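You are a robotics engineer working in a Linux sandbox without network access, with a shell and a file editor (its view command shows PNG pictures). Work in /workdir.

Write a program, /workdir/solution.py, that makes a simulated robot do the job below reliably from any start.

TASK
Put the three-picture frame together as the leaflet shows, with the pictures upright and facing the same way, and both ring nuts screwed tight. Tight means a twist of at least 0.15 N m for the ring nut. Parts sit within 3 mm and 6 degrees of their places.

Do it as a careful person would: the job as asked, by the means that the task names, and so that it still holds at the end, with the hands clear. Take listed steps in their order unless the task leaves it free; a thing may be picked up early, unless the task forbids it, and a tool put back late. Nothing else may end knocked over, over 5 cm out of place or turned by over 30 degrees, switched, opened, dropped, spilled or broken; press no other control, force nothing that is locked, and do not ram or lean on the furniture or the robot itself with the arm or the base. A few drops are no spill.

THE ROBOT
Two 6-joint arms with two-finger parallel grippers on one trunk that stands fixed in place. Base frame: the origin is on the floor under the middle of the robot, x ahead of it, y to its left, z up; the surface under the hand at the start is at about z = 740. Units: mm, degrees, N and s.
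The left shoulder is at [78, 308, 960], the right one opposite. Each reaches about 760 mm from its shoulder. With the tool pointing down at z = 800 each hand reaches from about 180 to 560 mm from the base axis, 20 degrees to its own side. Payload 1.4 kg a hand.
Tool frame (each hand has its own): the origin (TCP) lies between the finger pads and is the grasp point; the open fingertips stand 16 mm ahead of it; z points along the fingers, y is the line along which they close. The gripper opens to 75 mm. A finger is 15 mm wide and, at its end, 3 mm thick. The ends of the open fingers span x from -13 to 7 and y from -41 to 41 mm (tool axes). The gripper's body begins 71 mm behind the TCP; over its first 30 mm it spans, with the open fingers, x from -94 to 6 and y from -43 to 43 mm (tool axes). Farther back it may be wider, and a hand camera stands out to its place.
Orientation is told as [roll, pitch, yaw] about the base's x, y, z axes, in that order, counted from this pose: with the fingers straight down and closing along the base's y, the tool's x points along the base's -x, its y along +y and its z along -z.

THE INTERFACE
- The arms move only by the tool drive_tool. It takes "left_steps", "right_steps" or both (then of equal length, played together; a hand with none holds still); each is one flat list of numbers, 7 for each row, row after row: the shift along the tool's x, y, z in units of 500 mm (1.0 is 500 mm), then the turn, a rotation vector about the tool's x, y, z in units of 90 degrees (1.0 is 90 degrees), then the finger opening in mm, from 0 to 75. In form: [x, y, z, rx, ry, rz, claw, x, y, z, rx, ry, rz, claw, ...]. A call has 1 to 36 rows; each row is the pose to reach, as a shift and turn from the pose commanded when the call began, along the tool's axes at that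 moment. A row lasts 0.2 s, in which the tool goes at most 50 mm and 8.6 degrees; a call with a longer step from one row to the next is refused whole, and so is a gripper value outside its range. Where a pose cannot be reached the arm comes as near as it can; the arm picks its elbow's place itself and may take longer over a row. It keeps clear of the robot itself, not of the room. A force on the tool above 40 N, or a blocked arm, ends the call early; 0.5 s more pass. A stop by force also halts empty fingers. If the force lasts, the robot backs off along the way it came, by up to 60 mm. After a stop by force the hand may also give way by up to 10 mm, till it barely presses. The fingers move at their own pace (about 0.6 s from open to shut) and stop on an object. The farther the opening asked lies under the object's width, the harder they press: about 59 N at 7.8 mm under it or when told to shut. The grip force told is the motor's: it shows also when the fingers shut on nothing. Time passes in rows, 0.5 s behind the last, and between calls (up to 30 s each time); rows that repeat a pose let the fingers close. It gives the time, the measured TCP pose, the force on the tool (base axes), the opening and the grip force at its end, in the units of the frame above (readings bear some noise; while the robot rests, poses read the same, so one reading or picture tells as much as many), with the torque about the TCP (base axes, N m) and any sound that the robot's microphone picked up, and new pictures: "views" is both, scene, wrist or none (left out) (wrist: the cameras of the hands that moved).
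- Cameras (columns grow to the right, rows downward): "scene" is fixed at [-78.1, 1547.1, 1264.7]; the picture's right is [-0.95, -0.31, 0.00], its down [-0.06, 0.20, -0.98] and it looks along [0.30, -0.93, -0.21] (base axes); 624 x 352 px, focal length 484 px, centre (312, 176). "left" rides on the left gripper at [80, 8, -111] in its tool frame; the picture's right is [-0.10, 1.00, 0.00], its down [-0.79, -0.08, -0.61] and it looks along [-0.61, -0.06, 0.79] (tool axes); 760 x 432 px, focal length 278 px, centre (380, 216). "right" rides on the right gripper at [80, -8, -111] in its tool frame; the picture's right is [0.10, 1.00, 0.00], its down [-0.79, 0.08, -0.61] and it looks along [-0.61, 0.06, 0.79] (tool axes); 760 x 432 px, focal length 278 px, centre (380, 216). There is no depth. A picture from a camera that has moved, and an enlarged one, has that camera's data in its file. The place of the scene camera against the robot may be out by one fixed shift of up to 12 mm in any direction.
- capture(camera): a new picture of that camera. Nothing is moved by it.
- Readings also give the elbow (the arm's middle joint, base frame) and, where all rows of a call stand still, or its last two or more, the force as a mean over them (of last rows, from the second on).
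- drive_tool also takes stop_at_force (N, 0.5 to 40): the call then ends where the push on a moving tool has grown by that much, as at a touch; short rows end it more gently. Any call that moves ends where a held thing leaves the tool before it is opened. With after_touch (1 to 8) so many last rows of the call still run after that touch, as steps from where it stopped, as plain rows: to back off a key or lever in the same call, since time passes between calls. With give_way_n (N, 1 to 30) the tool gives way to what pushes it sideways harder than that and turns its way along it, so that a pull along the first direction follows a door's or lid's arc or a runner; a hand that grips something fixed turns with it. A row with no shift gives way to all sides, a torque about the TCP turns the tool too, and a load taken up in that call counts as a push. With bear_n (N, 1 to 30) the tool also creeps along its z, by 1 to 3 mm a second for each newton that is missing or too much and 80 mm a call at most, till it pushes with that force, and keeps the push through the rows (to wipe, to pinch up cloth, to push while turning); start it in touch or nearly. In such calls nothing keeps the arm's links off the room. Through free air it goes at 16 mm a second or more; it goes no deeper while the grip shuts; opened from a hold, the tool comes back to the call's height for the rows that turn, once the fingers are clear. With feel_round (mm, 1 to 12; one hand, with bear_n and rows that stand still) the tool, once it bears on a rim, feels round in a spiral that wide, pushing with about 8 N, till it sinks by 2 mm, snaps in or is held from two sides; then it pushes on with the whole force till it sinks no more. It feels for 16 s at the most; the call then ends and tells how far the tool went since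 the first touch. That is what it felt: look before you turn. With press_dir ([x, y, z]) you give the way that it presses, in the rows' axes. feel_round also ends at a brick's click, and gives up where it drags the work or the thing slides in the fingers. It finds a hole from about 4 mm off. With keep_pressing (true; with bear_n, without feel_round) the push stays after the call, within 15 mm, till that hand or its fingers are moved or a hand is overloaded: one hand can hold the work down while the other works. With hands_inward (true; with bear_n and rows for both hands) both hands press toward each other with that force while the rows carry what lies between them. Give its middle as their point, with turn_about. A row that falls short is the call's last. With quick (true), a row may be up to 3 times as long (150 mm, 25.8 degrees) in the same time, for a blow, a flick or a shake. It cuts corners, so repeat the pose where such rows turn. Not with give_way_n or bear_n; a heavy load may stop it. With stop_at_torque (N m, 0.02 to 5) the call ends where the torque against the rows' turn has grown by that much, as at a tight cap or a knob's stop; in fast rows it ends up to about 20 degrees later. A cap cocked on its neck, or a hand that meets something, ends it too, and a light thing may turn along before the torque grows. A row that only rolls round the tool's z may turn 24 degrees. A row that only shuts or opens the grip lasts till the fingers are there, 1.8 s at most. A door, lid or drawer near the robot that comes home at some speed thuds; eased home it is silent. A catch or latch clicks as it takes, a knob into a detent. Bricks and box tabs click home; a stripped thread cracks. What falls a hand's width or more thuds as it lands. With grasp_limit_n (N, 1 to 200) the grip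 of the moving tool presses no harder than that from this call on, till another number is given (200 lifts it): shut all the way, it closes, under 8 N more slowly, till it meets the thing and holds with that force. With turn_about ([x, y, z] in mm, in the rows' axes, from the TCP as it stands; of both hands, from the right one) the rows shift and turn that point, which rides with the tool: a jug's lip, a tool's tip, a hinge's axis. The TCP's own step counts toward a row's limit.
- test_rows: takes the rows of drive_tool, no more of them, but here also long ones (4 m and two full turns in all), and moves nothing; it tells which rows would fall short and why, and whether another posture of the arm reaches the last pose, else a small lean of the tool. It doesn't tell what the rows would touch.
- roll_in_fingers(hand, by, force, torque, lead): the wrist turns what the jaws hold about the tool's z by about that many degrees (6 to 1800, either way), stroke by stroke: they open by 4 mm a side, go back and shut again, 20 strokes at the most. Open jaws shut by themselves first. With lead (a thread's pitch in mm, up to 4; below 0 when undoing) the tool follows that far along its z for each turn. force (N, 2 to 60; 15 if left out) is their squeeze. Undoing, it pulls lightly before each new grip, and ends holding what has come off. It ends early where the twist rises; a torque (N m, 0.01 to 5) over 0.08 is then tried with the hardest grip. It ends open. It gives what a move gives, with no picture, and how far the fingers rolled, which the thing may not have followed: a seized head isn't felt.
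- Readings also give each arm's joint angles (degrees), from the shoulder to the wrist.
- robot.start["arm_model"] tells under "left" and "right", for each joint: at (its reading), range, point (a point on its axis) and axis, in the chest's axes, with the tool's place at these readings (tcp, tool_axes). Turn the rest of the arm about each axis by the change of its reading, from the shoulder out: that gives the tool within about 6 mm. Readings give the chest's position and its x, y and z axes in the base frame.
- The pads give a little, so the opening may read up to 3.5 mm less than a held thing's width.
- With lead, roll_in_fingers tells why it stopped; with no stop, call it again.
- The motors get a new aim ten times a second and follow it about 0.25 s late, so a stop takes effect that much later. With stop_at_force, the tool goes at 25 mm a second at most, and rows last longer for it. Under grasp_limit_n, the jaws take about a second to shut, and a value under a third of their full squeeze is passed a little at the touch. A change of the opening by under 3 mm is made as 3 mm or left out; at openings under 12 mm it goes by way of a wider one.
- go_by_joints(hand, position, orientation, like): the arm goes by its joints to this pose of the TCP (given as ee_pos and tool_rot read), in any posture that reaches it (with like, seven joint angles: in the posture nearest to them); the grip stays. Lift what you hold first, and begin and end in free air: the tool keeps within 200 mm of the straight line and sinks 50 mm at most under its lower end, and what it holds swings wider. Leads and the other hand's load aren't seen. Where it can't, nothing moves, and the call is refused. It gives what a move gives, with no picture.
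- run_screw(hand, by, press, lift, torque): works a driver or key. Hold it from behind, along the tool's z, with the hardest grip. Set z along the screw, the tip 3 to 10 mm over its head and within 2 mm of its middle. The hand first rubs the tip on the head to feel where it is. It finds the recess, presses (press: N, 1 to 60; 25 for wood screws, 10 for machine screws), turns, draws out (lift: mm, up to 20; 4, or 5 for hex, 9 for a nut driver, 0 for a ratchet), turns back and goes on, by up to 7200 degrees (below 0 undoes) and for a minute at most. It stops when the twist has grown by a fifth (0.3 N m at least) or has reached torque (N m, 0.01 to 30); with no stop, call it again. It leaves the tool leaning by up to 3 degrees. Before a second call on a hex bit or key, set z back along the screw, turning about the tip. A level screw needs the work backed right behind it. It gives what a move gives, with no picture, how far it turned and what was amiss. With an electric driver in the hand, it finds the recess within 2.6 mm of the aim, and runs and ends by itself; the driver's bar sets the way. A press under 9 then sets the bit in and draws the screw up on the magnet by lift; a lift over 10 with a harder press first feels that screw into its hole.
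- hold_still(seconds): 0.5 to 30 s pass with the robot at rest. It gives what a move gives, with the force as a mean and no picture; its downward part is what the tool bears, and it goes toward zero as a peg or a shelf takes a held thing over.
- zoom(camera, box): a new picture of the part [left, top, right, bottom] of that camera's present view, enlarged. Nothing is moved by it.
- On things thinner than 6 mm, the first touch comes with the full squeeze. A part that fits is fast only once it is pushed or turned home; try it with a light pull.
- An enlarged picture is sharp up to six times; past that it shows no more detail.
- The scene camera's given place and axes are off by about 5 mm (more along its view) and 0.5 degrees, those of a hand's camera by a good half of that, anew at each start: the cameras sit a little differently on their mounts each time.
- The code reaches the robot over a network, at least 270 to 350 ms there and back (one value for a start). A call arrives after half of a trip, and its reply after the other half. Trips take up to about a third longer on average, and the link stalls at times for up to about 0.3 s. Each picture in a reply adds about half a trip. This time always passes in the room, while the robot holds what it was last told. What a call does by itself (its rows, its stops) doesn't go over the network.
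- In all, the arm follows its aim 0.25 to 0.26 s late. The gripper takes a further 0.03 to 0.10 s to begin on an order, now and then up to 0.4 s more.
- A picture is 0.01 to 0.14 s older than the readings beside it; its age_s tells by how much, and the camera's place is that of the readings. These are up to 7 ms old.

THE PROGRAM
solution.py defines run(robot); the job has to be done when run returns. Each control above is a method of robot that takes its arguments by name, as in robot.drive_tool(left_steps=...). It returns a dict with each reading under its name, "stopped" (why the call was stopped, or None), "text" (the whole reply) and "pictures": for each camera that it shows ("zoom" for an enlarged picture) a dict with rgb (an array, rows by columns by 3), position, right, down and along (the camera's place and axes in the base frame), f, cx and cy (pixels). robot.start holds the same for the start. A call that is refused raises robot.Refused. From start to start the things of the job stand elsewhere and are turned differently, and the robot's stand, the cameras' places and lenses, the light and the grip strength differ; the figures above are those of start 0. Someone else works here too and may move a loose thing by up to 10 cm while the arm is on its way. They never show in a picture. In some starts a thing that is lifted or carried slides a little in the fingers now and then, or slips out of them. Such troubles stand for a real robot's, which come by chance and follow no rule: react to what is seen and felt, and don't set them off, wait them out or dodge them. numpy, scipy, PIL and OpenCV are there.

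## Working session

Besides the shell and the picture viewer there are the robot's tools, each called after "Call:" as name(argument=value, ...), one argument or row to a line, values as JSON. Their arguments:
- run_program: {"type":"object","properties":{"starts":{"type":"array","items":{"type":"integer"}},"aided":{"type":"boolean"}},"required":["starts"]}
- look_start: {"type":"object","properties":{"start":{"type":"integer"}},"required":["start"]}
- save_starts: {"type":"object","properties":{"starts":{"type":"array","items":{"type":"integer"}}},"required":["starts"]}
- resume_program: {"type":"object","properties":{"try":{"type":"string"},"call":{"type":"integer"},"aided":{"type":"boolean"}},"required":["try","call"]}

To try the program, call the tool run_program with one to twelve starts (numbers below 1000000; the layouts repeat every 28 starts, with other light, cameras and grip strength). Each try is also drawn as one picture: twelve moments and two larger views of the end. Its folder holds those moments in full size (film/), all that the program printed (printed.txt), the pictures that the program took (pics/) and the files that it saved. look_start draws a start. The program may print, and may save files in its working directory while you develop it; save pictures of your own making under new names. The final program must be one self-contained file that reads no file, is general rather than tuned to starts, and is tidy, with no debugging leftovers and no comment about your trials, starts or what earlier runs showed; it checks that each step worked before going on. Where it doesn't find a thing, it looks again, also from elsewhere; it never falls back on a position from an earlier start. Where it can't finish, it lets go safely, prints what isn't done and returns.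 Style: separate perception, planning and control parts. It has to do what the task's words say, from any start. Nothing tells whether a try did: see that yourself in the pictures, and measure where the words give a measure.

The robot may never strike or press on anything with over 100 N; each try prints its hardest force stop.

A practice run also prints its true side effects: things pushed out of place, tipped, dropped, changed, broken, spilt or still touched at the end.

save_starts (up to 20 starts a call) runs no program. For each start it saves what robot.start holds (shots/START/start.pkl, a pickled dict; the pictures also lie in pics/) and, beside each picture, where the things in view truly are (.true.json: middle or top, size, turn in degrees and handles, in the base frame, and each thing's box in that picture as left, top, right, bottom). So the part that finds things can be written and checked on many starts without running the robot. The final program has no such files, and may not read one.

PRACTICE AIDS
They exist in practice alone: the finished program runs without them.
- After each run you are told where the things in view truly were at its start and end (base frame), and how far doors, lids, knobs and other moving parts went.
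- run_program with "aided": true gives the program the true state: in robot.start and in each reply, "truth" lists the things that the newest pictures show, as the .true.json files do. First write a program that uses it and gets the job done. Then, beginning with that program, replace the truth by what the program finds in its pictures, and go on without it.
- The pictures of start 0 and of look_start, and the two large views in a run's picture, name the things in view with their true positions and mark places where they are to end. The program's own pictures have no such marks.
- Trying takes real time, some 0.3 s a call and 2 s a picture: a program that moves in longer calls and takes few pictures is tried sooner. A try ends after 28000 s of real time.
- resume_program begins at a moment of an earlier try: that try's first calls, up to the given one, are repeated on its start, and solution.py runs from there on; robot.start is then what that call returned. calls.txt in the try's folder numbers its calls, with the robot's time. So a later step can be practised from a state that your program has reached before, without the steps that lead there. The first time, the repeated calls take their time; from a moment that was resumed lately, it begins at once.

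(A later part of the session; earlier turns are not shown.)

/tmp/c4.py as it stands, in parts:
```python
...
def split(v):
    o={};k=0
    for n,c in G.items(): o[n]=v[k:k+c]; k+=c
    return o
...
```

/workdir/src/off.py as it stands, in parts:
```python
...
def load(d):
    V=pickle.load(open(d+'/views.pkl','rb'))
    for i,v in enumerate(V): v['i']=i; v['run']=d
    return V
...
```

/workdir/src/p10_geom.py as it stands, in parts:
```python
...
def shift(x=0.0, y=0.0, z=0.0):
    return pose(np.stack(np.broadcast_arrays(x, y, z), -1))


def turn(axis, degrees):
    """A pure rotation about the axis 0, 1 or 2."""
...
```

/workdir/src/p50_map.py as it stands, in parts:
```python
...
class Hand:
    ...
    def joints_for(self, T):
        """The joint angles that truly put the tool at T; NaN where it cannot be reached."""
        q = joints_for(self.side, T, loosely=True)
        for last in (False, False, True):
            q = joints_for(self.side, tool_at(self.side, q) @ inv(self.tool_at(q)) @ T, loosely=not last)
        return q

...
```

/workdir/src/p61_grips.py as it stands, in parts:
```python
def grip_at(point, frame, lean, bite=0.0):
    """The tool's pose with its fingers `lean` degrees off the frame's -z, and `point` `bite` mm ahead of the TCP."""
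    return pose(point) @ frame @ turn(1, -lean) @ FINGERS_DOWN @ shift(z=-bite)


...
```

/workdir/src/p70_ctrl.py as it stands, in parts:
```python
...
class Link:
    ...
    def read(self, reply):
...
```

```bash
cd /workdir; W=170 ./nt 032_start6 | sed 's/ [-0-9.]* [-0-9.]*\]/]/' | paste - - 
```

```text
== 032_start6	POSTURE [-25.00 44.80 42.00 40.00] [586.70 -608.10 1049.38]
usual [-0.21 -1.11 0.78 -0.52]	usual [-0.32 -0.81 -0.17 -0.08]
usual [-0.23 -1.22 0.64 -0.46]	usual [-0.37 -0.83 -0.68 0.15]
step [-0.47 -1.09 -0.79 0.29]	step [-0.35 -0.85 -1.31 0.27]
step [-0.47 -0.79 -1.07 0.24]	step [-0.30 -0.56 -0.75 0.14]
slow [-0.24 -0.35 -0.30 0.42]	slow [-0.32 -0.98 0.42 -0.40]
slow [-0.28 -1.20 1.47 -0.85]	slow [-0.26 -0.92 0.49 -0.51]
ramp 0 [-0.22 -0.80 0.56 -0.24]	ramp 1 [-0.17 -0.96 0.43 -0.18]
ramp 2 [-0.27 -0.91 0.36 -0.13]	ramp 3 [-0.32 -1.14 0.58 -0.37]
ramp 4 [-0.20 -1.04 0.62 -0.48]	ramp 5 [-0.26 -0.95 0.51 -0.34]
ramp 6 [-0.33 -0.14 -0.76 0.56]	ramp 7 [-0.32 -1.07 0.59 -0.48]
ramp 8 [-0.24 -0.59 -0.50 -0.12]	ramp 9 [-0.35 -1.26 0.81 -0.53]
ramp 10 [-0.22 -0.70 0.63 -0.36]	ramp 11 [-0.38 -0.59 -0.81 0.21]
ramp 12 [-0.25 -1.15 0.72 -0.59]	ramp 13 [-0.33 -0.80 0.03 -0.49]
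creep 0 [-0.32 -0.74 -0.09 -0.40]	creep 1 [-0.35 -0.85 0.99 -0.69]
creep 2 [-0.33 -0.77 0.86 -0.62]	creep 3 [-0.31 -0.73 0.76 -0.56]
creep 4 [-0.32 -0.68 0.69 -0.51]	creep 5 [-0.32 -0.63 0.59 -0.46]
creep 6 [-0.30 -0.57 0.49 -0.41]	creep 7 [-0.30 -0.52 0.40 -0.37]
creep 8 [-0.30 -0.45 0.29 -0.33]	creep 9 [-0.33 -0.45 0.80 -0.45]
creep 10 [-0.29 -0.40 0.69 -0.40]	creep 11 [-0.29 -0.35 0.59 -0.35]
creep 12 [-0.29 -0.30 0.50 -0.30]	creep 13 [-0.30 -0.25 0.40 -0.25]
creep 14 [-0.29 -0.21 0.31 -0.20]	creep 15 [-0.31 -0.22 0.48 -0.32]
creep 16 [-0.32 -0.15 0.36 -0.24]	creep 17 [-0.33 -0.16 0.79 -0.47]
creep 18 [-0.33 -0.11 0.69 -0.42]	creep 19 [-0.33 -0.05 0.60 -0.37]
creep 20 [-0.31 -0.07 0.88 -0.55]	creep 21 [-0.31 0.01 0.75 -0.47]
creep 22 [-0.30 0.04 0.67 -0.40]	creep 23 [-0.30 0.09 0.58 -0.35]
POSTURE [-25.00 16.00 90.00 40.00] [434.62 -537.18 989.22]	usual [-0.25 -0.73 -0.33 -0.07]
usual [-0.29 -0.58 -0.31 0.08]	usual [-0.33 -0.90 0.22 -0.11]
usual [-0.30 -0.76 -0.19 -0.24]	step [-0.26 -0.79 -0.14 -0.05]
step [-0.34 -0.58 -0.85 -0.03]	step [-0.54 -1.01 -0.84 0.10]
step [-0.38 -0.74 -0.92 0.17]	slow [-0.25 -0.56 -0.25 -0.00]
slow [-0.23 -0.86 0.51 -0.43]	slow [-0.13 -0.70 -0.20 -0.10]
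slow [-0.32 -0.39 -0.40 0.10]	ramp 0 [-0.22 -0.55 -0.23 0.03]
ramp 1 [-0.39 -0.67 -0.32 0.09]	ramp 2 [-0.26 -0.70 -0.38 0.10]
ramp 3 [-0.29 -0.73 -0.20 0.03]	ramp 4 [-0.30 -0.61 -0.50 0.02]
ramp 5 [-0.31 -0.74 -0.30 0.13]	ramp 6 [-0.28 -0.85 0.14 -0.05]
ramp 7 [-0.27 -0.65 -0.37 -0.02]	ramp 8 [-0.23 -0.71 -0.18 -0.01]
ramp 9 [-0.05 -0.80 0.15 -0.05]	ramp 10 [-0.15 -0.81 0.10 -0.01]
ramp 11 [-0.09 -0.82 -0.08 -0.01]	ramp 12 [-0.19 -0.74 -0.14 0.10]
ramp 13 [-0.27 -0.70 -0.17 0.09]	creep 0 [-0.28 -0.66 -0.21 0.09]
creep 1 [-0.30 -0.57 -0.12 0.08]	creep 2 [-0.23 -0.55 -0.02 0.12]
creep 3 [-0.23 -0.49 -0.11 0.15]	creep 4 [-0.23 -0.43 -0.20 0.19]
creep 5 [-0.24 -0.38 -0.28 0.24]	creep 6 [-0.23 -0.32 -0.41 0.34]
creep 7 [-0.15 -0.29 -0.23 0.28]	creep 8 [-0.16 -0.25 -0.30 0.32]
creep 9 [-0.23 -0.20 -0.23 0.30]	creep 10 [-0.23 -0.14 -0.32 0.34]
creep 11 [-0.15 -0.09 -0.30 0.35]	creep 12 [-0.16 -0.05 -0.00 0.26]
creep 13 [-0.18 -0.05 0.06 0.19]	creep 14 [-0.18 -0.00 -0.04 0.24]
creep 15 [-0.14 0.04 -0.11 0.27]	creep 16 [-0.14 0.09 -0.21 0.32]
creep 17 [-0.13 0.20 0.04 0.12]	creep 18 [-0.15 0.26 -0.07 0.16]
creep 19 [-0.18 0.26 -0.05 0.13]	creep 20 [-0.17 0.32 -0.13 0.17]
creep 21 [-0.10 0.32 -0.01 0.24]	creep 22 [-0.11 0.35 -0.11 0.30]
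creep 23 [-0.15 0.38 0.11 0.14]	
```

```bash
cd /workdir; cat dev/lay.py | head -30; cat > dev/reach.py <<'EOF'
import sys,json
exec(open('src/off.py').read().split("if __name__")[0])
for x,y in ((515,70),(515,20),(515,-30),(465,70),(465,20),(415,70)):
    out=[]
    for lean in (30,40,50,60,70,80):
        T=shift(x,y+81,777+76+8)@grip_at((0,0,60),np.eye(4),lean,8); q=joints_for('right',T,loosely=True); out.append('%d:%.0f/%.0f'%(lean,q[2],q[3]))
    out.append(' faces')
    for lean in (30,45,60,75):
        T=shift(x,y+81,777+76+8)@grip_at((0,0,60),turn(2,90),lean,8); q=joints_for('right',T,loosely=True); out.append('%d:%.0f/%.0f/%.0f'%(lean,q[2],q[3],q[5]))
    print(x,y,*out)
EOF
python3 dev/reach.py; python3 - <<'EOF'
import json,glob
for s in range(20):
    T={}
    for f in glob.glob(f'/workdir/shots/{s}/pics/*.true.json'):
        d=json.load(open(f)); d=d if isinstance(d,list) else d.get('things',d)
        for t in d: T[t['name']]=t['centre']
    print(s,[(k[:12],[int(x) for x in v[:2]]) for k,v in sorted(T.items()) if k in('foot rail','frame holder','small picture tray','frame post tray','head rail')])
EOF
```

```text
import json,glob,numpy as np
def layout(s):
    T={}
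    for f in glob.glob(f'/workdir/shots/{s}/pics/*.true.json'):
        d=json.load(open(f)); d=d if isinstance(d,list) else d.get('things',d)
        for t in d: T[t['name'],tuple(t['centre'])]=t
    R={}
    for (n,c),t in T.items(): R.setdefault(n,[]).append(t)
    return R
if __name__=='__main__':
    for s in range(20):
        R=layout(s); f=lambda n:' '.join('%d,%d,%d/%d/%d'%(*t['centre'],t['yaw'],t.get('tilt',0)) for t in R.get(n,[]))
        print(s,'foot',f('foot rail'),'| tray',f('frame post tray'),'| nuts',f('ring nut'),'| head',f('head rail'))
515 70 30:14/75 40:14/67 50:14/58 60:40/34 70:60/8 80:72/-18  faces 30:14/75/-44 45:14/63/-42 60:38/35/-35 75:66/-4/-22
515 20 30:14/75 40:14/67 50:47/41 60:66/19 70:80/-3 80:89/-28  faces 30:14/78/-48 45:14/67/-46 60:56/30/-40 75:77/-5/-26
515 -30 30:14/75 40:49/49 50:69/29 60:83/9 70:94/-12 80:103/-36  faces 30:14/81/-53 45:38/59/-51 60:65/31/-46 75:84/-3/-31
465 70 30:14/78 40:14/71 50:32/53 60:57/29 70:72/6 80:82/-20  faces 30:14/75/-41 45:29/55/-39 60:66/20/-32 75:85/-15/-20
465 20 30:14/78 40:43/55 50:63/36 60:78/17 70:89/-4 80:98/-29  faces 30:14/78/-45 45:54/46/-43 60:77/18/-37 75:94/-15/-23
415 70 30:14/80 40:18/72 50:51/48 60:67/30 70:79/9 80:90/-19  faces 30:14/75/-37 45:60/39/-35 60:83/10/-29 75:99/-23/-17
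0 [('foot rail', [465, -130]), ('frame holder', [465, -130]), ('frame post t', [452, 179]), ('head rail', [442, -381]), ('small pictur', [440, -443])]
1 [('foot rail', [465, -80]), ('frame holder', [465, -80]), ('frame post t', [457, 258]), ('head rail', [437, -356]), ('small pictur', [442, -418])]
2 [('foot rail', [415, -130]), ('frame holder', [415, -130]), ('frame post t', [400, 183]), ('head rail', [396, -397]), ('small pictur', [402, -459])]
3 [('frame post t', [396, 278]), ('head rail', [381, -351]), ('small pictur', [379, -413])]
4 [('foot rail', [515, -130]), ('frame holder', [515, -130]), ('frame post t', [473, 179]), ('head rail', [478, -401]), ('small pictur', [474, -463])]
5 [('frame post t', [439, 279]), ('head rail', [449, -287]), ('small pictur', [448, -349])]
6 [('frame post t', [470, 340]), ('head rail', [526, -251]), ('small pictur', [526, -313])]
7 [('frame post t', [500, 190]), ('head rail', [511, -402]), ('small pictur', [512, -464])]
8 [('foot rail', [465, -80]), ('frame holder', [465, -80]), ('frame post t', [422, 243]), ('head rail', [424, -333]), ('small pictur', [422, -395])]
9 [('foot rail', [415, -30]), ('frame holder', [415, -30]), ('frame post t', [419, 332]), ('head rail', [380, -290]), ('small pictur', [385, -352])]
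10 [('foot rail', [465, 20]), ('frame holder', [465, 20]), ('frame post t', [452, 353]), ('head rail', [434, -250]), ('small pictur', [437, -312])]
11 [('frame post t', [505, 271]), ('head rail', [470, -294]), ('small pictur', [476, -356])]
12 [('frame post t', [489, 237]), ('head rail', [493, -378]), ('small pictur', [493, -440])]
13 [('foot rail', [465, -80]), ('frame holder', [465, -80]), ('frame post t', [451, 216]), ('head rail', [429, -328]), ('small pictur', [429, -390])]
14 [('foot rail', [465, 20]), ('frame holder', [465, 20]), ('frame post t', [442, 361]), ('head rail', [440, -244]), ('small pictur', [445, -306])]
15 [('frame post t', [406, 336]), ('head rail', [392, -259]), ('small pictur', [400, -321])]
16 [('frame post t', [434, 198]), ('head rail', [437, -410]), ('small pictur', [442, -471])]
17 [('foot rail', [465, -30]), ('frame holder', [465, -30]), ('frame post t', [484, 340]), ('head rail', [448, -297]), ('small pictur', [451, -359])]
18 [('foot rail', [465, -80]), ('frame holder', [465, -80]), ('frame post t', [426, 226]), ('head rail', [437, -344]), ('small pictur', [440, -406])]
19 [('frame post t', [391, 411]), ('head rail', [404, -201]), ('small pictur', [400, -263])]
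```

```bash
cd /workdir; wc -l src/*.py; cat mk.sh; ls runs | tail -20; nproc; free -g
```

```text
    35 src/dev_base.py
     1 src/dev_blob.py
    19 src/dev_collect.py
    10 src/dev_full.py
    20 src/dev_ik.py
    18 src/dev_j.py
    11 src/dev_nut.py
    43 src/dev_post.py
    16 src/dev_probe.py
     8 src/dev_survey.py
    79 src/dev_truth.py
    55 src/off.py
   218 src/p10_geom.py
   264 src/p20_fit.py
   162 src/p30_parts.py
   113 src/p40_spot.py
   207 src/p50_map.py
   171 src/p60_plan.py
    51 src/p61_grips.py
   158 src/p70_ctrl.py
   173 src/p80_skills.py
   107 src/p85_survey.py
   377 src/p90_job.py
     8 src/p99_run.py
  2324 total
#!/bin/bash
cat src/p[0-9]*.py > solution.py
if [ -n "$1" ]; then cat src/dev_base.py "$@" >> solution.py; fi
python3 -c "import solution"
027_start19
027_start3
027_start44
027_start5
027_start7
027_start8
028_start12
028_start7
029_start12
029_start5
029_start7
029_start8
030_start0
030_start13
030_start17
030_start2
030_start4
030_start6
031_start6
032_start6
2
               total        used        free      shared  buff/cache   available
Mem:               3           0           3           0           0           3
Swap:              0           0           0
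```

```bash
cd /workdir; cat src/p10_geom.py src/p20_fit.py
```

```text
"""Assembles the three-picture frame with two soft arms, guided by the hand cameras.

Units are mm and degrees. A pose is a 4 x 4 matrix, in the base frame unless its name says otherwise; most of the
geometry also takes stacks of poses. A nudge is a six-vector: a shift and a rotation vector along a pose's own axes.
"""
import itertools
from collections import namedtuple
from dataclasses import dataclass
from functools import cached_property, lru_cache, partial

import cv2
import numpy as np
from scipy.linalg import block_diag
from scipy.spatial.transform import Rotation

# ======================================================================================================================
# Geometry
# ======================================================================================================================

EX, EY, EZ = np.eye(3)


def pose(p=(0, 0, 0), R=np.eye(3)):
    p, R = np.asarray(p, float), np.asarray(R, float)
    T = np.zeros(np.broadcast_shapes(p.shape[:-1], R.shape[:-2]) + (4, 4))
    T[..., :3, :3], T[..., :3, 3], T[..., 3, 3] = R, p, 1
    return T


def shift(x=0.0, y=0.0, z=0.0):
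    return pose(np.stack(np.broadcast_arrays(x, y, z), -1))


def turn(axis, degrees):
    """A pure rotation about the axis 0, 1 or 2."""
    c, s = np.cos(np.radians(degrees)), np.sin(np.radians(degrees))
    i, j = (axis + 1) % 3, (axis + 2) % 3
    T = pose(np.zeros(np.shape(degrees) + (3,)))
    T[..., i, i], T[..., i, j], T[..., j, i], T[..., j, j] = c, -s, s, c
    return T


def inv(T):
    R = np.swapaxes(T[..., :3, :3], -1, -2)
    return pose(-(R @ T[..., :3, 3:])[..., 0], R)


def apply(T, points):
    moved = np.asarray(points, float) @ np.swapaxes(T[..., :3, :3], -1, -2)
    return moved + (T[..., None, :3, 3] if T.ndim > 2 else T[:3, 3])


def nudge(d):
    d = np.asarray(d, float)
    return pose(d[..., :3], Rotation.from_rotvec(d[..., 3:], degrees=True).as_matrix())


def offset(A, B):
    """The nudge that takes A to B."""
    D = inv(A) @ B
    return np.concatenate([D[..., :3, 3], Rotation.from_matrix(D[..., :3, :3]).as_rotvec(degrees=True)], -1)


def adjoint(T):
    """Turns a nudge of the pose T into the same motion as a nudge of the frame that T is given in."""
    R, p = T[:3, :3], T[:3, 3]
    return np.block([[R, np.radians(np.cross(p, R.T).T)], [np.zeros((3, 3)), R]])


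def spread(*sigmas):
    return np.diag(np.square(np.hstack(sigmas).astype(float)))


def unit(v):
    return v / np.maximum(np.linalg.norm(v, axis=-1, keepdims=True), 1e-9)


def tilt_of(T):
    return np.degrees(np.arccos(np.clip(T[..., 2, 2], -1, 1)))


def yaw_of(T):
    return np.degrees(np.arctan2(-T[..., 0, 1], T[..., 1, 1]))


def wrap(degrees, period=360.0):
    return (degrees + period / 2) % period - period / 2


def lattice(*axes):
    return np.stack(np.meshgrid(*axes, indexing="ij"), -1).reshape(-1, len(axes)).astype(float)


def corners_of(box):
    return lattice(*np.transpose(box))


def stack(poses):
    return np.concatenate([np.reshape(T, (-1, 4, 4)) for T in poses])


# ======================================================================================================================
# The robot's build
# ======================================================================================================================

SENSE = {"left": -1, "right": 1}
FINGERS_DOWN = turn(1, 180)
JOINT_AXES = (2, 1, 1, 1, 0, 2)
JOINT_ZEROS = np.array([0, 0, 90, 90, 90, 0])
JOINT_PLACES = np.array([(0, 0, 0), (20, 0, 0), (0, 0, 264), (245, 0, 60), (0, 0, -74), (0, 0, 0)], float)
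JOINT_RANGES = np.array([(-140, -80, 26, -83, 8, -112), (165, 110, 168, 83, 172, 112)], float)
FLANGE = shift(-44, 0, -166.3) @ FINGERS_DOWN
LINK_WEIGHTS = np.array([0, 11.8, 9.8, 4.4, 3.9, 6.9])
LINK_MIDDLES = np.array([(0, 0, 0), (0, 0, 132), (125, 0, 55), (20, 0, -50), (0, 0, -35), (-10, 0, -70)], float)
WIDEST = 75.0


def shoulder(side):
    return np.array([60.0, -300.0 * SENSE[side], 960.0])


def joint_senses(side):
    s = SENSE[side]
    return np.array([s, 1, 1, 1, -s, -s])


def joint_turns(side, q):
    angles = (np.asarray(q, float) - JOINT_ZEROS) * joint_senses(side)
    return [turn(axis, angles[..., k]) for k, axis in enumerate(JOINT_AXES)]


def links(side, q, seats=pose(JOINT_PLACES)):
    """The poses of the six joints and, last, of the tool; `seats` tells how each joint sits on the one before."""
    poses = [pose(shoulder(side))]
    for seat, rotation in zip(seats, joint_turns(side, q)):
        poses.append(poses[-1] @ seat @ rotation)
    return np.stack(poses[1:] + [poses[-1] @ FLANGE], -3)


def tool_at(side, q):
    return links(side, q)[..., 6, :, :]


def joints_for(side, T, loosely=False):
    """The joint angles, elbow up, that give the tool this pose. Where there are none within the ranges: NaN, or
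    with `loosely` some that come near it."""
    wrist = T @ inv(FLANGE)
    x, y, z = np.moveaxis(wrist[..., :3, 3] - shoulder(side), -1, 0)
    azimuth = np.degrees(np.arctan2(y, x))
    R = turn(2, -azimuth) @ wrist
    pitch = np.arctan2(R[..., 0, 2], R[..., 2, 2])
    out, up = np.hypot(x, y) - 20 + 74 * np.sin(pitch), z + 74 * np.cos(pitch)
    upper, fore = 264, np.hypot(245, 60)
    bend = (out ** 2 + up ** 2 - upper ** 2 - fore ** 2) / (2 * upper * fore)
    bend = np.arccos(np.clip(bend, -1, 1))
    lift = np.arctan2(out, up) - np.arctan2(fore * np.sin(bend), upper + fore * np.cos(bend))
    elbow = bend + np.arctan2(60, 245)
    angles = np.stack([np.radians(azimuth), lift, elbow - np.pi / 2, pitch + np.pi / 2 - lift - elbow,
                       np.arcsin(np.clip(-R[..., 1, 2], -1, 1)), np.arctan2(R[..., 1, 0], R[..., 1, 1])], -1)
    q = np.degrees(angles) * joint_senses(side) + JOINT_ZEROS
    allowed = np.all((q >= JOINT_RANGES[0]) & (q <= JOINT_RANGES[1]), -1)
    return np.where(allowed[..., None] | loosely, q, np.nan)


def joint_jacobian(side, q):
    """The nudge of the tool for one degree of each joint."""
    poses = links(side, q)
    return np.stack([adjoint(inv(poses[6]) @ poses[k])[:, 3 + axis] for k, axis in enumerate(JOINT_AXES)], 1) * joint_senses(side)


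def weight_torques(side, q):
    """Roughly the torques, in N m, with which the arm's own weight loads its joints."""
    poses = links(side, q)[..., :6, :3, :]
    middles = (poses[..., :3] @ LINK_MIDDLES[..., None])[..., 0] + poses[..., 3]
    torques = []
    for k, axis in enumerate(JOINT_AXES):
        lever = ((middles[..., k:, :] - poses[..., k:k + 1, :, 3]) * LINK_WEIGHTS[k:, None]).sum(-2) / 1000
        torques.append((np.cross(lever, -EZ) * poses[..., k, :, axis]).sum(-1))
    return np.stack(torques, -1) * joint_senses(side)


def camera_mount(side):
    """The hand camera's drawn pose on the tool; its axes are the picture's right, its down and the way it looks."""
    s = -SENSE[side]
    axes = np.array([[-0.0975 * s, 0.995, 0], [-0.786, -0.077 * s, -0.613], [-0.61, -0.06 * s, 0.79]]).T
    return pose((80, 8 * s, -111), Rotation.from_matrix(axes).as_matrix())


def finger_section(z):
    """A finger's far end along the tool's x, and its thickness, at this height along the tool's z."""
    return np.interp(z, (-56, -44, -28, -8, 16), (-94, -94, -52, -30, -7)), np.interp(z, (-56, -20, -8, 16), (25, 10, 6.5, 3))


def gripper_boxes(opening):
    """Boxes in the tool frame that enclose the hand, apart from its camera."""
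    boxes = [((-94, -max(43, opening / 2 + 25), -101), (7, max(43, opening / 2 + 25), -50)), ((-82, -38, -200), (-6, 38, -101))]
    levels = (16, 12, 8, 4, 0, -6, -12, -20, -28, -36, -50)
    for front, back in zip(levels, levels[1:]):
        far, thickness = finger_section(back)
        boxes += [((far, opening / 2, back), (7, opening / 2 + thickness, front)),
                  ((far, -opening / 2 - thickness, back), (7, -opening / 2, front))]
    return np.array(boxes, float)


@lru_cache(maxsize=32)
def gripper_balls(opening):
    """Balls (x, y, z, radius) in the tool frame that stand for the whole hand in clearance checks."""
    balls = []
    for z in (16, 12, 8, 4, 0, -5, -10, -16, -22, -28, -34, -39, -44, -50):
        far, thickness = finger_section(z)
        across = (far, 7) if z < 16 else (far, -2.5, 2.5, 7)
        balls += [(x, s * y, z, 0) for x in across for y in (opening / 2, opening / 2 + thickness) for s in (-1, 1)]
    balls += [(x, y, z, 8) for x in np.linspace(-88, 0, 7) for y in np.linspace(-37, 37, 6) for z in (-60, -90)]
    balls += [(x, 0, -122, r) for x, r in ((88, 22), (60, 16), (35, 16), (10, 16))]
    balls += [(-44, 0, -120, 36), (-44, 0, -166, 48), (-44, 0, -215, 48)]
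    return np.array(balls, float)


# ======================================================================================================================
# Perception: fitting the outlines of known shapes to pictures
# ======================================================================================================================

# The way in which the colour changes on leaving a thing across its edge. ANY has no fixed way; NONE is not used.
NONE, ANY, DARK, TEAL, BRASS, GOLD, PALE, INK = range(-1, 7)
TINTS = np.array([[0, 0, 0], [0.4, 0.4, 0.2], [0.7, -0.28, -0.28], [-0.25, -0.25, 0.8], [-0.5, -0.5, 0.3],
                  [-0.15, -0.3, -0.55], [0.25, 0.35, 0.4]], np.float32)
OPPONENT = np.array([[1 / 3, 0.8, 0.4], [1 / 3, -0.8, 0.4], [1 / 3, 0.0, -0.8]], np.float32)


class Shot:
    """One picture, whole or enlarged, with the pixel maths of its camera."""

    def __init__(self, picture):
        self.rgb = np.asarray(picture["rgb"])[..., :3]
        self.f = float(picture["f"])
        self.centre = np.array([picture["cx"], picture["cy"]], float) - 0.5
        self.size = np.array(self.rgb.shape[1::-1], float)
        self.smooth = cv2.GaussianBlur(self.rgb.astype(np.float32), (0, 0), 0.7)
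        self._edge_maps = {}

    def project(self, points):
        return self.f * points[..., :2] / np.maximum(points[..., 2:], 1.0) + self.centre

    def rays(self, pixels):
        pixels = np.asarray(pixels, float)
        return np.concatenate([(pixels - self.centre) / self.f, np.ones(pixels.shape[:-1] + (1,))], -1)

    def inside(self, pixels, margin=0.0):
        return np.all((pixels >= margin) & (pixels <= self.size - 1 - margin), axis=-1)

    def lookup(self, image, pixels):
        u = np.rint(np.clip(pixels, 0, self.size - 1)).astype(int)
        return image[u[..., 1], u[..., 0]]

    def edge_maps(self, tint, blur):
        """For twelve outward directions: how well an edge of this tint is supported within `blur` pixels."""
        if (tint, 0) not in self._edge_maps:
            image = cv2.GaussianBlur(self.smooth, (0, 0), 0.7)
            value = image.mean(2) if tint == ANY else image @ TINTS[tint]
            gx, gy = (cv2.Sobel(value, cv2.CV_32F, i, 1 - i, scale=0.125) for i in (1, 0))
            size = np.hypot(gx, gy) + 1e-6
            contrast = (size / (cv2.blur(image.mean(2), (7, 7)) + 25)) ** 2
            strength = 255 * contrast / (contrast + 0.035 ** 2)
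            maps = []
            for angle in np.arange(12, dtype=np.float32) * np.float32(np.pi / 6):
                agree = (gx * np.cos(angle) + gy * np.sin(angle)) / size
                agree = np.square(agree if tint == ANY else np.maximum(agree, 0))
                maps.append((strength * agree * agree * agree).astype(np.uint8))
            self._edge_maps[tint, 0] = maps
        if (tint, blur) not in self._edge_maps:
            reach = np.ones((blur | 1, blur | 1), np.uint8)
            self._edge_maps[tint, blur] = np.array([cv2.GaussianBlur(cv2.dilate(m, reach), (0, 0), blur / 2)
                                                    for m in self._edge_maps[tint, 0]])
        return self._edge_maps[tint, blur]


class Shape:
    """Straight edges and cylinders that show in a picture, and the boxes that hide what lies behind them.
    No picture tells the shape's pose better than to `mm` and `degrees`."""

    def __init__(self, mm=0.08, degrees=0.08):
        self.edges, self.cylinders, self.boxes = [], [], np.zeros((0, 2, 3))
        self.error = spread([mm] * 3, [degrees] * 3)

    def ridge(self, a, b, face, other, tint, crease=NONE):
        """A convex edge between two faces; `crease` is its tint where both of them show."""
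        self.edges.append((np.array([a, b], float), np.array([face, other], float), tint, crease, False))

    def mark(self, a, b, face, outward, tint):
        """A border within one face, or of a face whose neighbour does not matter."""
        self.edges.append((np.array([a, b], float), np.array([face, outward], float), tint, tint, True))

    def patch(self, corners, face, tint):
        """The border of a patch whose corners run counter-clockwise about the normal of its face."""
        for a, b in zip(corners, np.roll(corners, -1, 0)):
            self.mark(a, b, face, np.cross(b - a, face), tint)

    def loft(self, rings, tint, crease=NONE):
        """A body through counter-clockwise rings of corners, from the lowest ring to the highest."""
        rings = np.asarray(rings, float)
        ahead = np.roll(rings, -1, 1)
        sides = unit(np.cross((ahead - rings)[:-1], np.diff(rings, axis=0)))
        faces = np.concatenate([np.broadcast_to(-EZ, rings[:1].shape), sides, np.broadcast_to(EZ, rings[:1].shape)])
        for level, k in np.ndindex(*rings.shape[:2]):
            self.ridge(rings[level, k], ahead[level, k], faces[level, k], faces[level + 1, k], tint, crease)
            if level < len(sides) and np.cross(sides[level, k - 1], sides[level, k])[2] > 0:
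                self.ridge(rings[level, k], rings[level + 1, k], sides[level, k - 1], sides[level, k], tint, crease)

    def cylinder(self, a, b, radius, tint):
        self.cylinders.append((np.array([a, b], float), radius, tint))

    def solid(self, low, high):
        self.boxes = np.concatenate([self.boxes, [[low, high]]])

    @cached_property
    def _edge_table(self):
        return [np.array(column) for column in zip(*self.edges)]

    def outline(self, eye):
        """The edges seen from this point: their ends, ordered so that the outside lies to the left, and their tints."""
        ends, faces, tints, creases, flat = self._edge_table
        facing = np.einsum("nfi,ni->nf", faces, unit(eye - ends.mean(1)))
        both = ~flat & (facing.min(1) > 0.02)
        tints = np.where(both, creases, tints)
        keep = np.where(flat, facing[:, 0] > 0.1, facing.max(1) > 0.02) & (tints != NONE)
        ends, out, tints = ends[keep], np.where((flat | both)[:, None], faces[:, 1], faces.sum(1))[keep], tints[keep]
        if self.cylinders:
            axes, radii, kinds = (np.array(column) for column in zip(*self.cylinders))
            along, toward = unit(axes[:, 1] - axes[:, 0]), eye - axes[:, 0]
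            toward = toward - along * (along * toward).sum(1, keepdims=True)
            near = np.minimum(radii / np.linalg.norm(toward, axis=1), 0.99)[:, None]
            for sign in (-1, 1):
                aside = radii[:, None] * (near * unit(toward) + sign * np.sqrt(1 - near ** 2) * np.cross(along, unit(toward)))
                ends, out, tints = np.r_[ends, axes + aside[:, None]], np.r_[out, aside], np.r_[tints, kinds]
        ordered = (np.cross(ends[:, 1] - ends[:, 0], ends[:, 0] - eye) * out).sum(1) > 0
        return np.where(ordered[:, None, None], ends, ends[:, ::-1]), tints


def hidden(points, blockers):
    """Which points, given in the camera, lie behind one of the blockers: (pose in the camera, boxes, growth)."""
    result = np.zeros(len(points), bool)
    for seen, boxes, grow in blockers:
        back = inv(seen)
        eye, ray = back[:3, 3], points @ back[:3, :3].T
        ray = np.where(np.abs(ray) < 1e-6, 1e-6, ray)[:, None]
        a, b = (boxes[:, 0] - grow - eye) / ray, (boxes[:, 1] + grow - eye) / ray
        enter, leave = np.minimum(a, b).max(2), np.maximum(a, b).min(2)
        result |= ((enter < leave) & (enter < 1) & (enter > 0)).any(1)
    return result


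def visible_pieces(shape, seen, shot, blockers, length=None):
    """Cuts the outline of a shape, at the pose `seen` in the camera, into pieces of about `length` pixels."""
    length = length or 14 * (shot.f / 278) ** 0.5
    ends, tints = shape.outline(inv(seen)[:3, 3])
    rays = unit(apply(seen, ends))
    span = shot.f * np.linalg.norm(np.cross(rays[:, 0], rays[:, 1]), axis=1)
    counts = np.where(span > 3, np.minimum(span // length + 1, 200), 0).astype(int)
    edge = np.repeat(np.arange(len(ends)), counts)
    index = np.arange(len(edge)) - np.repeat(np.cumsum(counts) - counts, counts)
    trim = np.minimum(0.2, (1.5 + shot.f / 600) / span[edge])[:, None]
    along = trim + (1 - 2 * trim) * (index[:, None] + (0, 1)) / counts[edge, None]
    pieces = ends[edge, :1] + along[..., None] * (ends[edge, 1:] - ends[edge, :1])
    points = apply(seen, pieces.reshape(-1, 3))
    good = (points[:, 2] > 20) & shot.inside(shot.project(points), 3)
    good[good] = ~hidden(points[good], [(seen, shape.boxes, -0.4)] + blockers)
    good = good.reshape(-1, 2).all(1)
    return pieces[good], tints[edge[good]]


def outward(ends):
    return unit(ends[..., 1, :] - ends[..., 0, :]) @ np.array([[0.0, -1.0], [1.0, 0.0]])


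def pixel_jacobian(shot, seen, points, normals):
    """Pixels that each point moves along its normal for a unit nudge of the shape."""
    c = apply(seen, points)
    pull = shot.f / c[:, 2:] * np.c_[normals, -(normals * c[:, :2]).sum(1) / c[:, 2]] @ seen[:3, :3]
    return np.c_[pull, np.radians(np.cross(points, pull))]


def edge_candidates(shot, ends, tints, reach, count=4):
    """The strongest edges across each piece: their outward distances from it in pixels and their strengths."""
    along = np.linspace(0, 1, 10)[None, :, None, None]
    across = np.arange(-reach - 2, reach + 2.01, 0.5)
    grid = (ends[:, None, None, 0] * (1 - along) + ends[:, None, None, 1] * along
            + across[:, None] * outward(ends)[:, None, None])
    flat = grid.reshape(-1, len(across), 2).astype(np.float32)
    strip = cv2.remap(shot.smooth, flat[..., 0], flat[..., 1], cv2.INTER_CUBIC, borderMode=cv2.BORDER_REPLICATE)
    profile = strip.reshape(len(ends), 10, -1, 3).mean(1)
    profile = cv2.GaussianBlur(profile, (0, 1), sigmaX=1.0 if shot.f < 500 else 2.0, borderType=cv2.BORDER_REPLICATE)
    change = profile[:, 2:] - profile[:, :-2]
    slope = np.where(tints[:, None] == ANY, np.linalg.norm(change @ OPPONENT, axis=2),
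                     np.einsum("nwc,nc->nw", change, TINTS[tints]))
    left, mid, right = slope[:, :-2], slope[:, 1:-1], slope[:, 2:]
    size = np.where((mid > left) & (mid >= right) & (mid > 0), mid / (profile[:, 2:-2].mean(2) + 25), 0)
    where = across[2:-2] + 0.25 * (left - right) / np.minimum(left - 2 * mid + right, -1e-6)
    best = np.argsort(-size, axis=1)[:, :count]
    size = np.take_along_axis(size, best, 1)
    return np.where(size > 0, np.take_along_axis(where, best, 1), 0), size ** 2 / (size ** 2 + 0.022 ** 2)


class Fit:
    """A shape's pose in the camera, the information (inverse covariance) that the picture gave about it,
    the share of its outline that was found, and the number of pieces in that outline."""

    def __init__(self, seen, information=np.zeros((6, 6)), support=0.0, pieces=0):
        self.seen, self.information, self.support, self.pieces = seen, information, support, pieces


def refine(shape, seen, shot, blockers, doubt, prior, slack=(1.6, 0.8, 0.5)):
    """Pulls the outline onto the edges nearby. `doubt` is the covariance of the pose `prior`; `slack` tells
    how far off, in mm, edges are looked for in each round."""
    stiffness = np.linalg.inv(doubt)
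    fit = Fit(seen)
    for give in slack:
        pieces, tints = visible_pieces(shape, seen, shot, blockers)
        if len(pieces) < 3:
            return Fit(seen)
        ends = shot.project(apply(seen, pieces))
        per_mm = shot.f / apply(seen, pieces.mean(1))[:, 2]
        where, strength = edge_candidates(shot, ends, tints, int(np.clip(2.5 * give * np.median(per_mm), 3, 40)))
        J = pixel_jacobian(shot, seen, pieces.mean(1), outward(ends))
        noise = 1.5 * np.hypot(0.35, 0.08 * per_mm)
        home, step = offset(seen, prior), np.zeros(6)
        for part in np.linspace(0, 1, 10):
            sigma = (np.maximum(give * per_mm, noise) ** (1 - part) * noise ** part)[:, None]
            weight = strength * np.exp(-0.5 * ((where - (J @ step)[:, None]) / sigma) ** 2)
            weight /= weight.sum(1, keepdims=True) + 0.15
            scaled = weight * (1.5 / sigma) ** 2
            information = J.T @ (scaled.sum(1)[:, None] * J)
            step = np.linalg.solve(information + stiffness, J.T @ (scaled * where).sum(1) + stiffness @ home)
        seen = seen @ nudge(step)
        fit = Fit(seen, information, float(weight.sum(1).mean() / 0.87), len(J))
    return fit


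def search(shape, seen, shot, blockers, doubt, blurs, tries=600):
    """Random search, within the covariance `doubt`, for the pose whose outline lies best on edges."""
    rng = np.random.default_rng(0)
    stiffness = np.linalg.inv(doubt)
    steps = rng.multivariate_normal(np.zeros(6), doubt, 4 * tries)
    best = seen
    for blur in blurs:
        pieces, tints = visible_pieces(shape, best, shot, blockers, 10)
        if len(pieces) < 4:
            break
        keep = np.unique(np.linspace(0, len(pieces) - 1, 130).astype(int))
        pieces, tints = pieces[keep], tints[keep]
        ends = shot.project(apply(seen @ nudge(steps), pieces.reshape(-1, 3))).reshape(len(steps), -1, 2, 2)
        normals, middle = outward(ends), ends.mean(2)
        direction = np.rint(np.arctan2(normals[..., 1], normals[..., 0]) * 6 / np.pi).astype(int) % 12
        u = np.rint(np.clip(middle, 0, shot.size - 1)).astype(int)
        hits = np.zeros(direction.shape)
        for tint in np.unique(tints):
            k = tints == tint
            hits[:, k] = shot.edge_maps(tint, blur)[direction[:, k], u[:, k, 1], u[:, k, 0]] / 255
        score = np.where(shot.inside(middle), hits, 0.25).mean(1) - 0.004 * np.einsum("ni,ij,nj->n", steps, stiffness, steps)
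        elite = steps[np.argsort(-score)[:30]]
        scatter = rng.multivariate_normal(np.zeros(6), 0.5 * np.cov(elite.T) + 1e-3 * doubt, tries)
        steps = np.r_[elite, elite[(30 * rng.random(tries) ** 2).astype(int)] + scatter * rng.choice([0.3, 1.0], (tries, 1))]
        best = seen @ nudge(elite[0])
    return best


def fit_shape(shape, expected, shot, blockers, doubt):
    """The best fit near the expected pose; a search comes first where the outline may lie far from it."""
    pieces, _ = visible_pieces(shape, expected, shot, blockers)
    if len(pieces) < 4:
        return Fit(expected)
    J = pixel_jacobian(shot, expected, pieces.mean(1), outward(shot.project(apply(expected, pieces))))
    pixels = np.sqrt(np.einsum("ni,ij,nj->n", J, doubt, J).mean())
    loose = pixels * apply(expected, pieces.mean(1))[:, 2].mean() / shot.f > 0.6
    fit = refine(shape, expected, shot, blockers, doubt, expected, (1.6, 0.8, 0.5) if loose else (0.8, 0.5))
    if loose or fit.support < 0.7:
        blurs = (25, 15, 15, 9, 9, 5, 5, 3) if pixels > 20 else (15, 9, 9, 5, 5, 3) if pixels > 6 else (9, 5, 5, 3)
        other = refine(shape, search(shape, expected, shot, blockers, 1.5 * doubt, blurs), shot, blockers, doubt, expected)
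        if other.support > fit.support + 0.02 and other.pieces > 0.5 * fit.pieces:
            return other
    return fit
```

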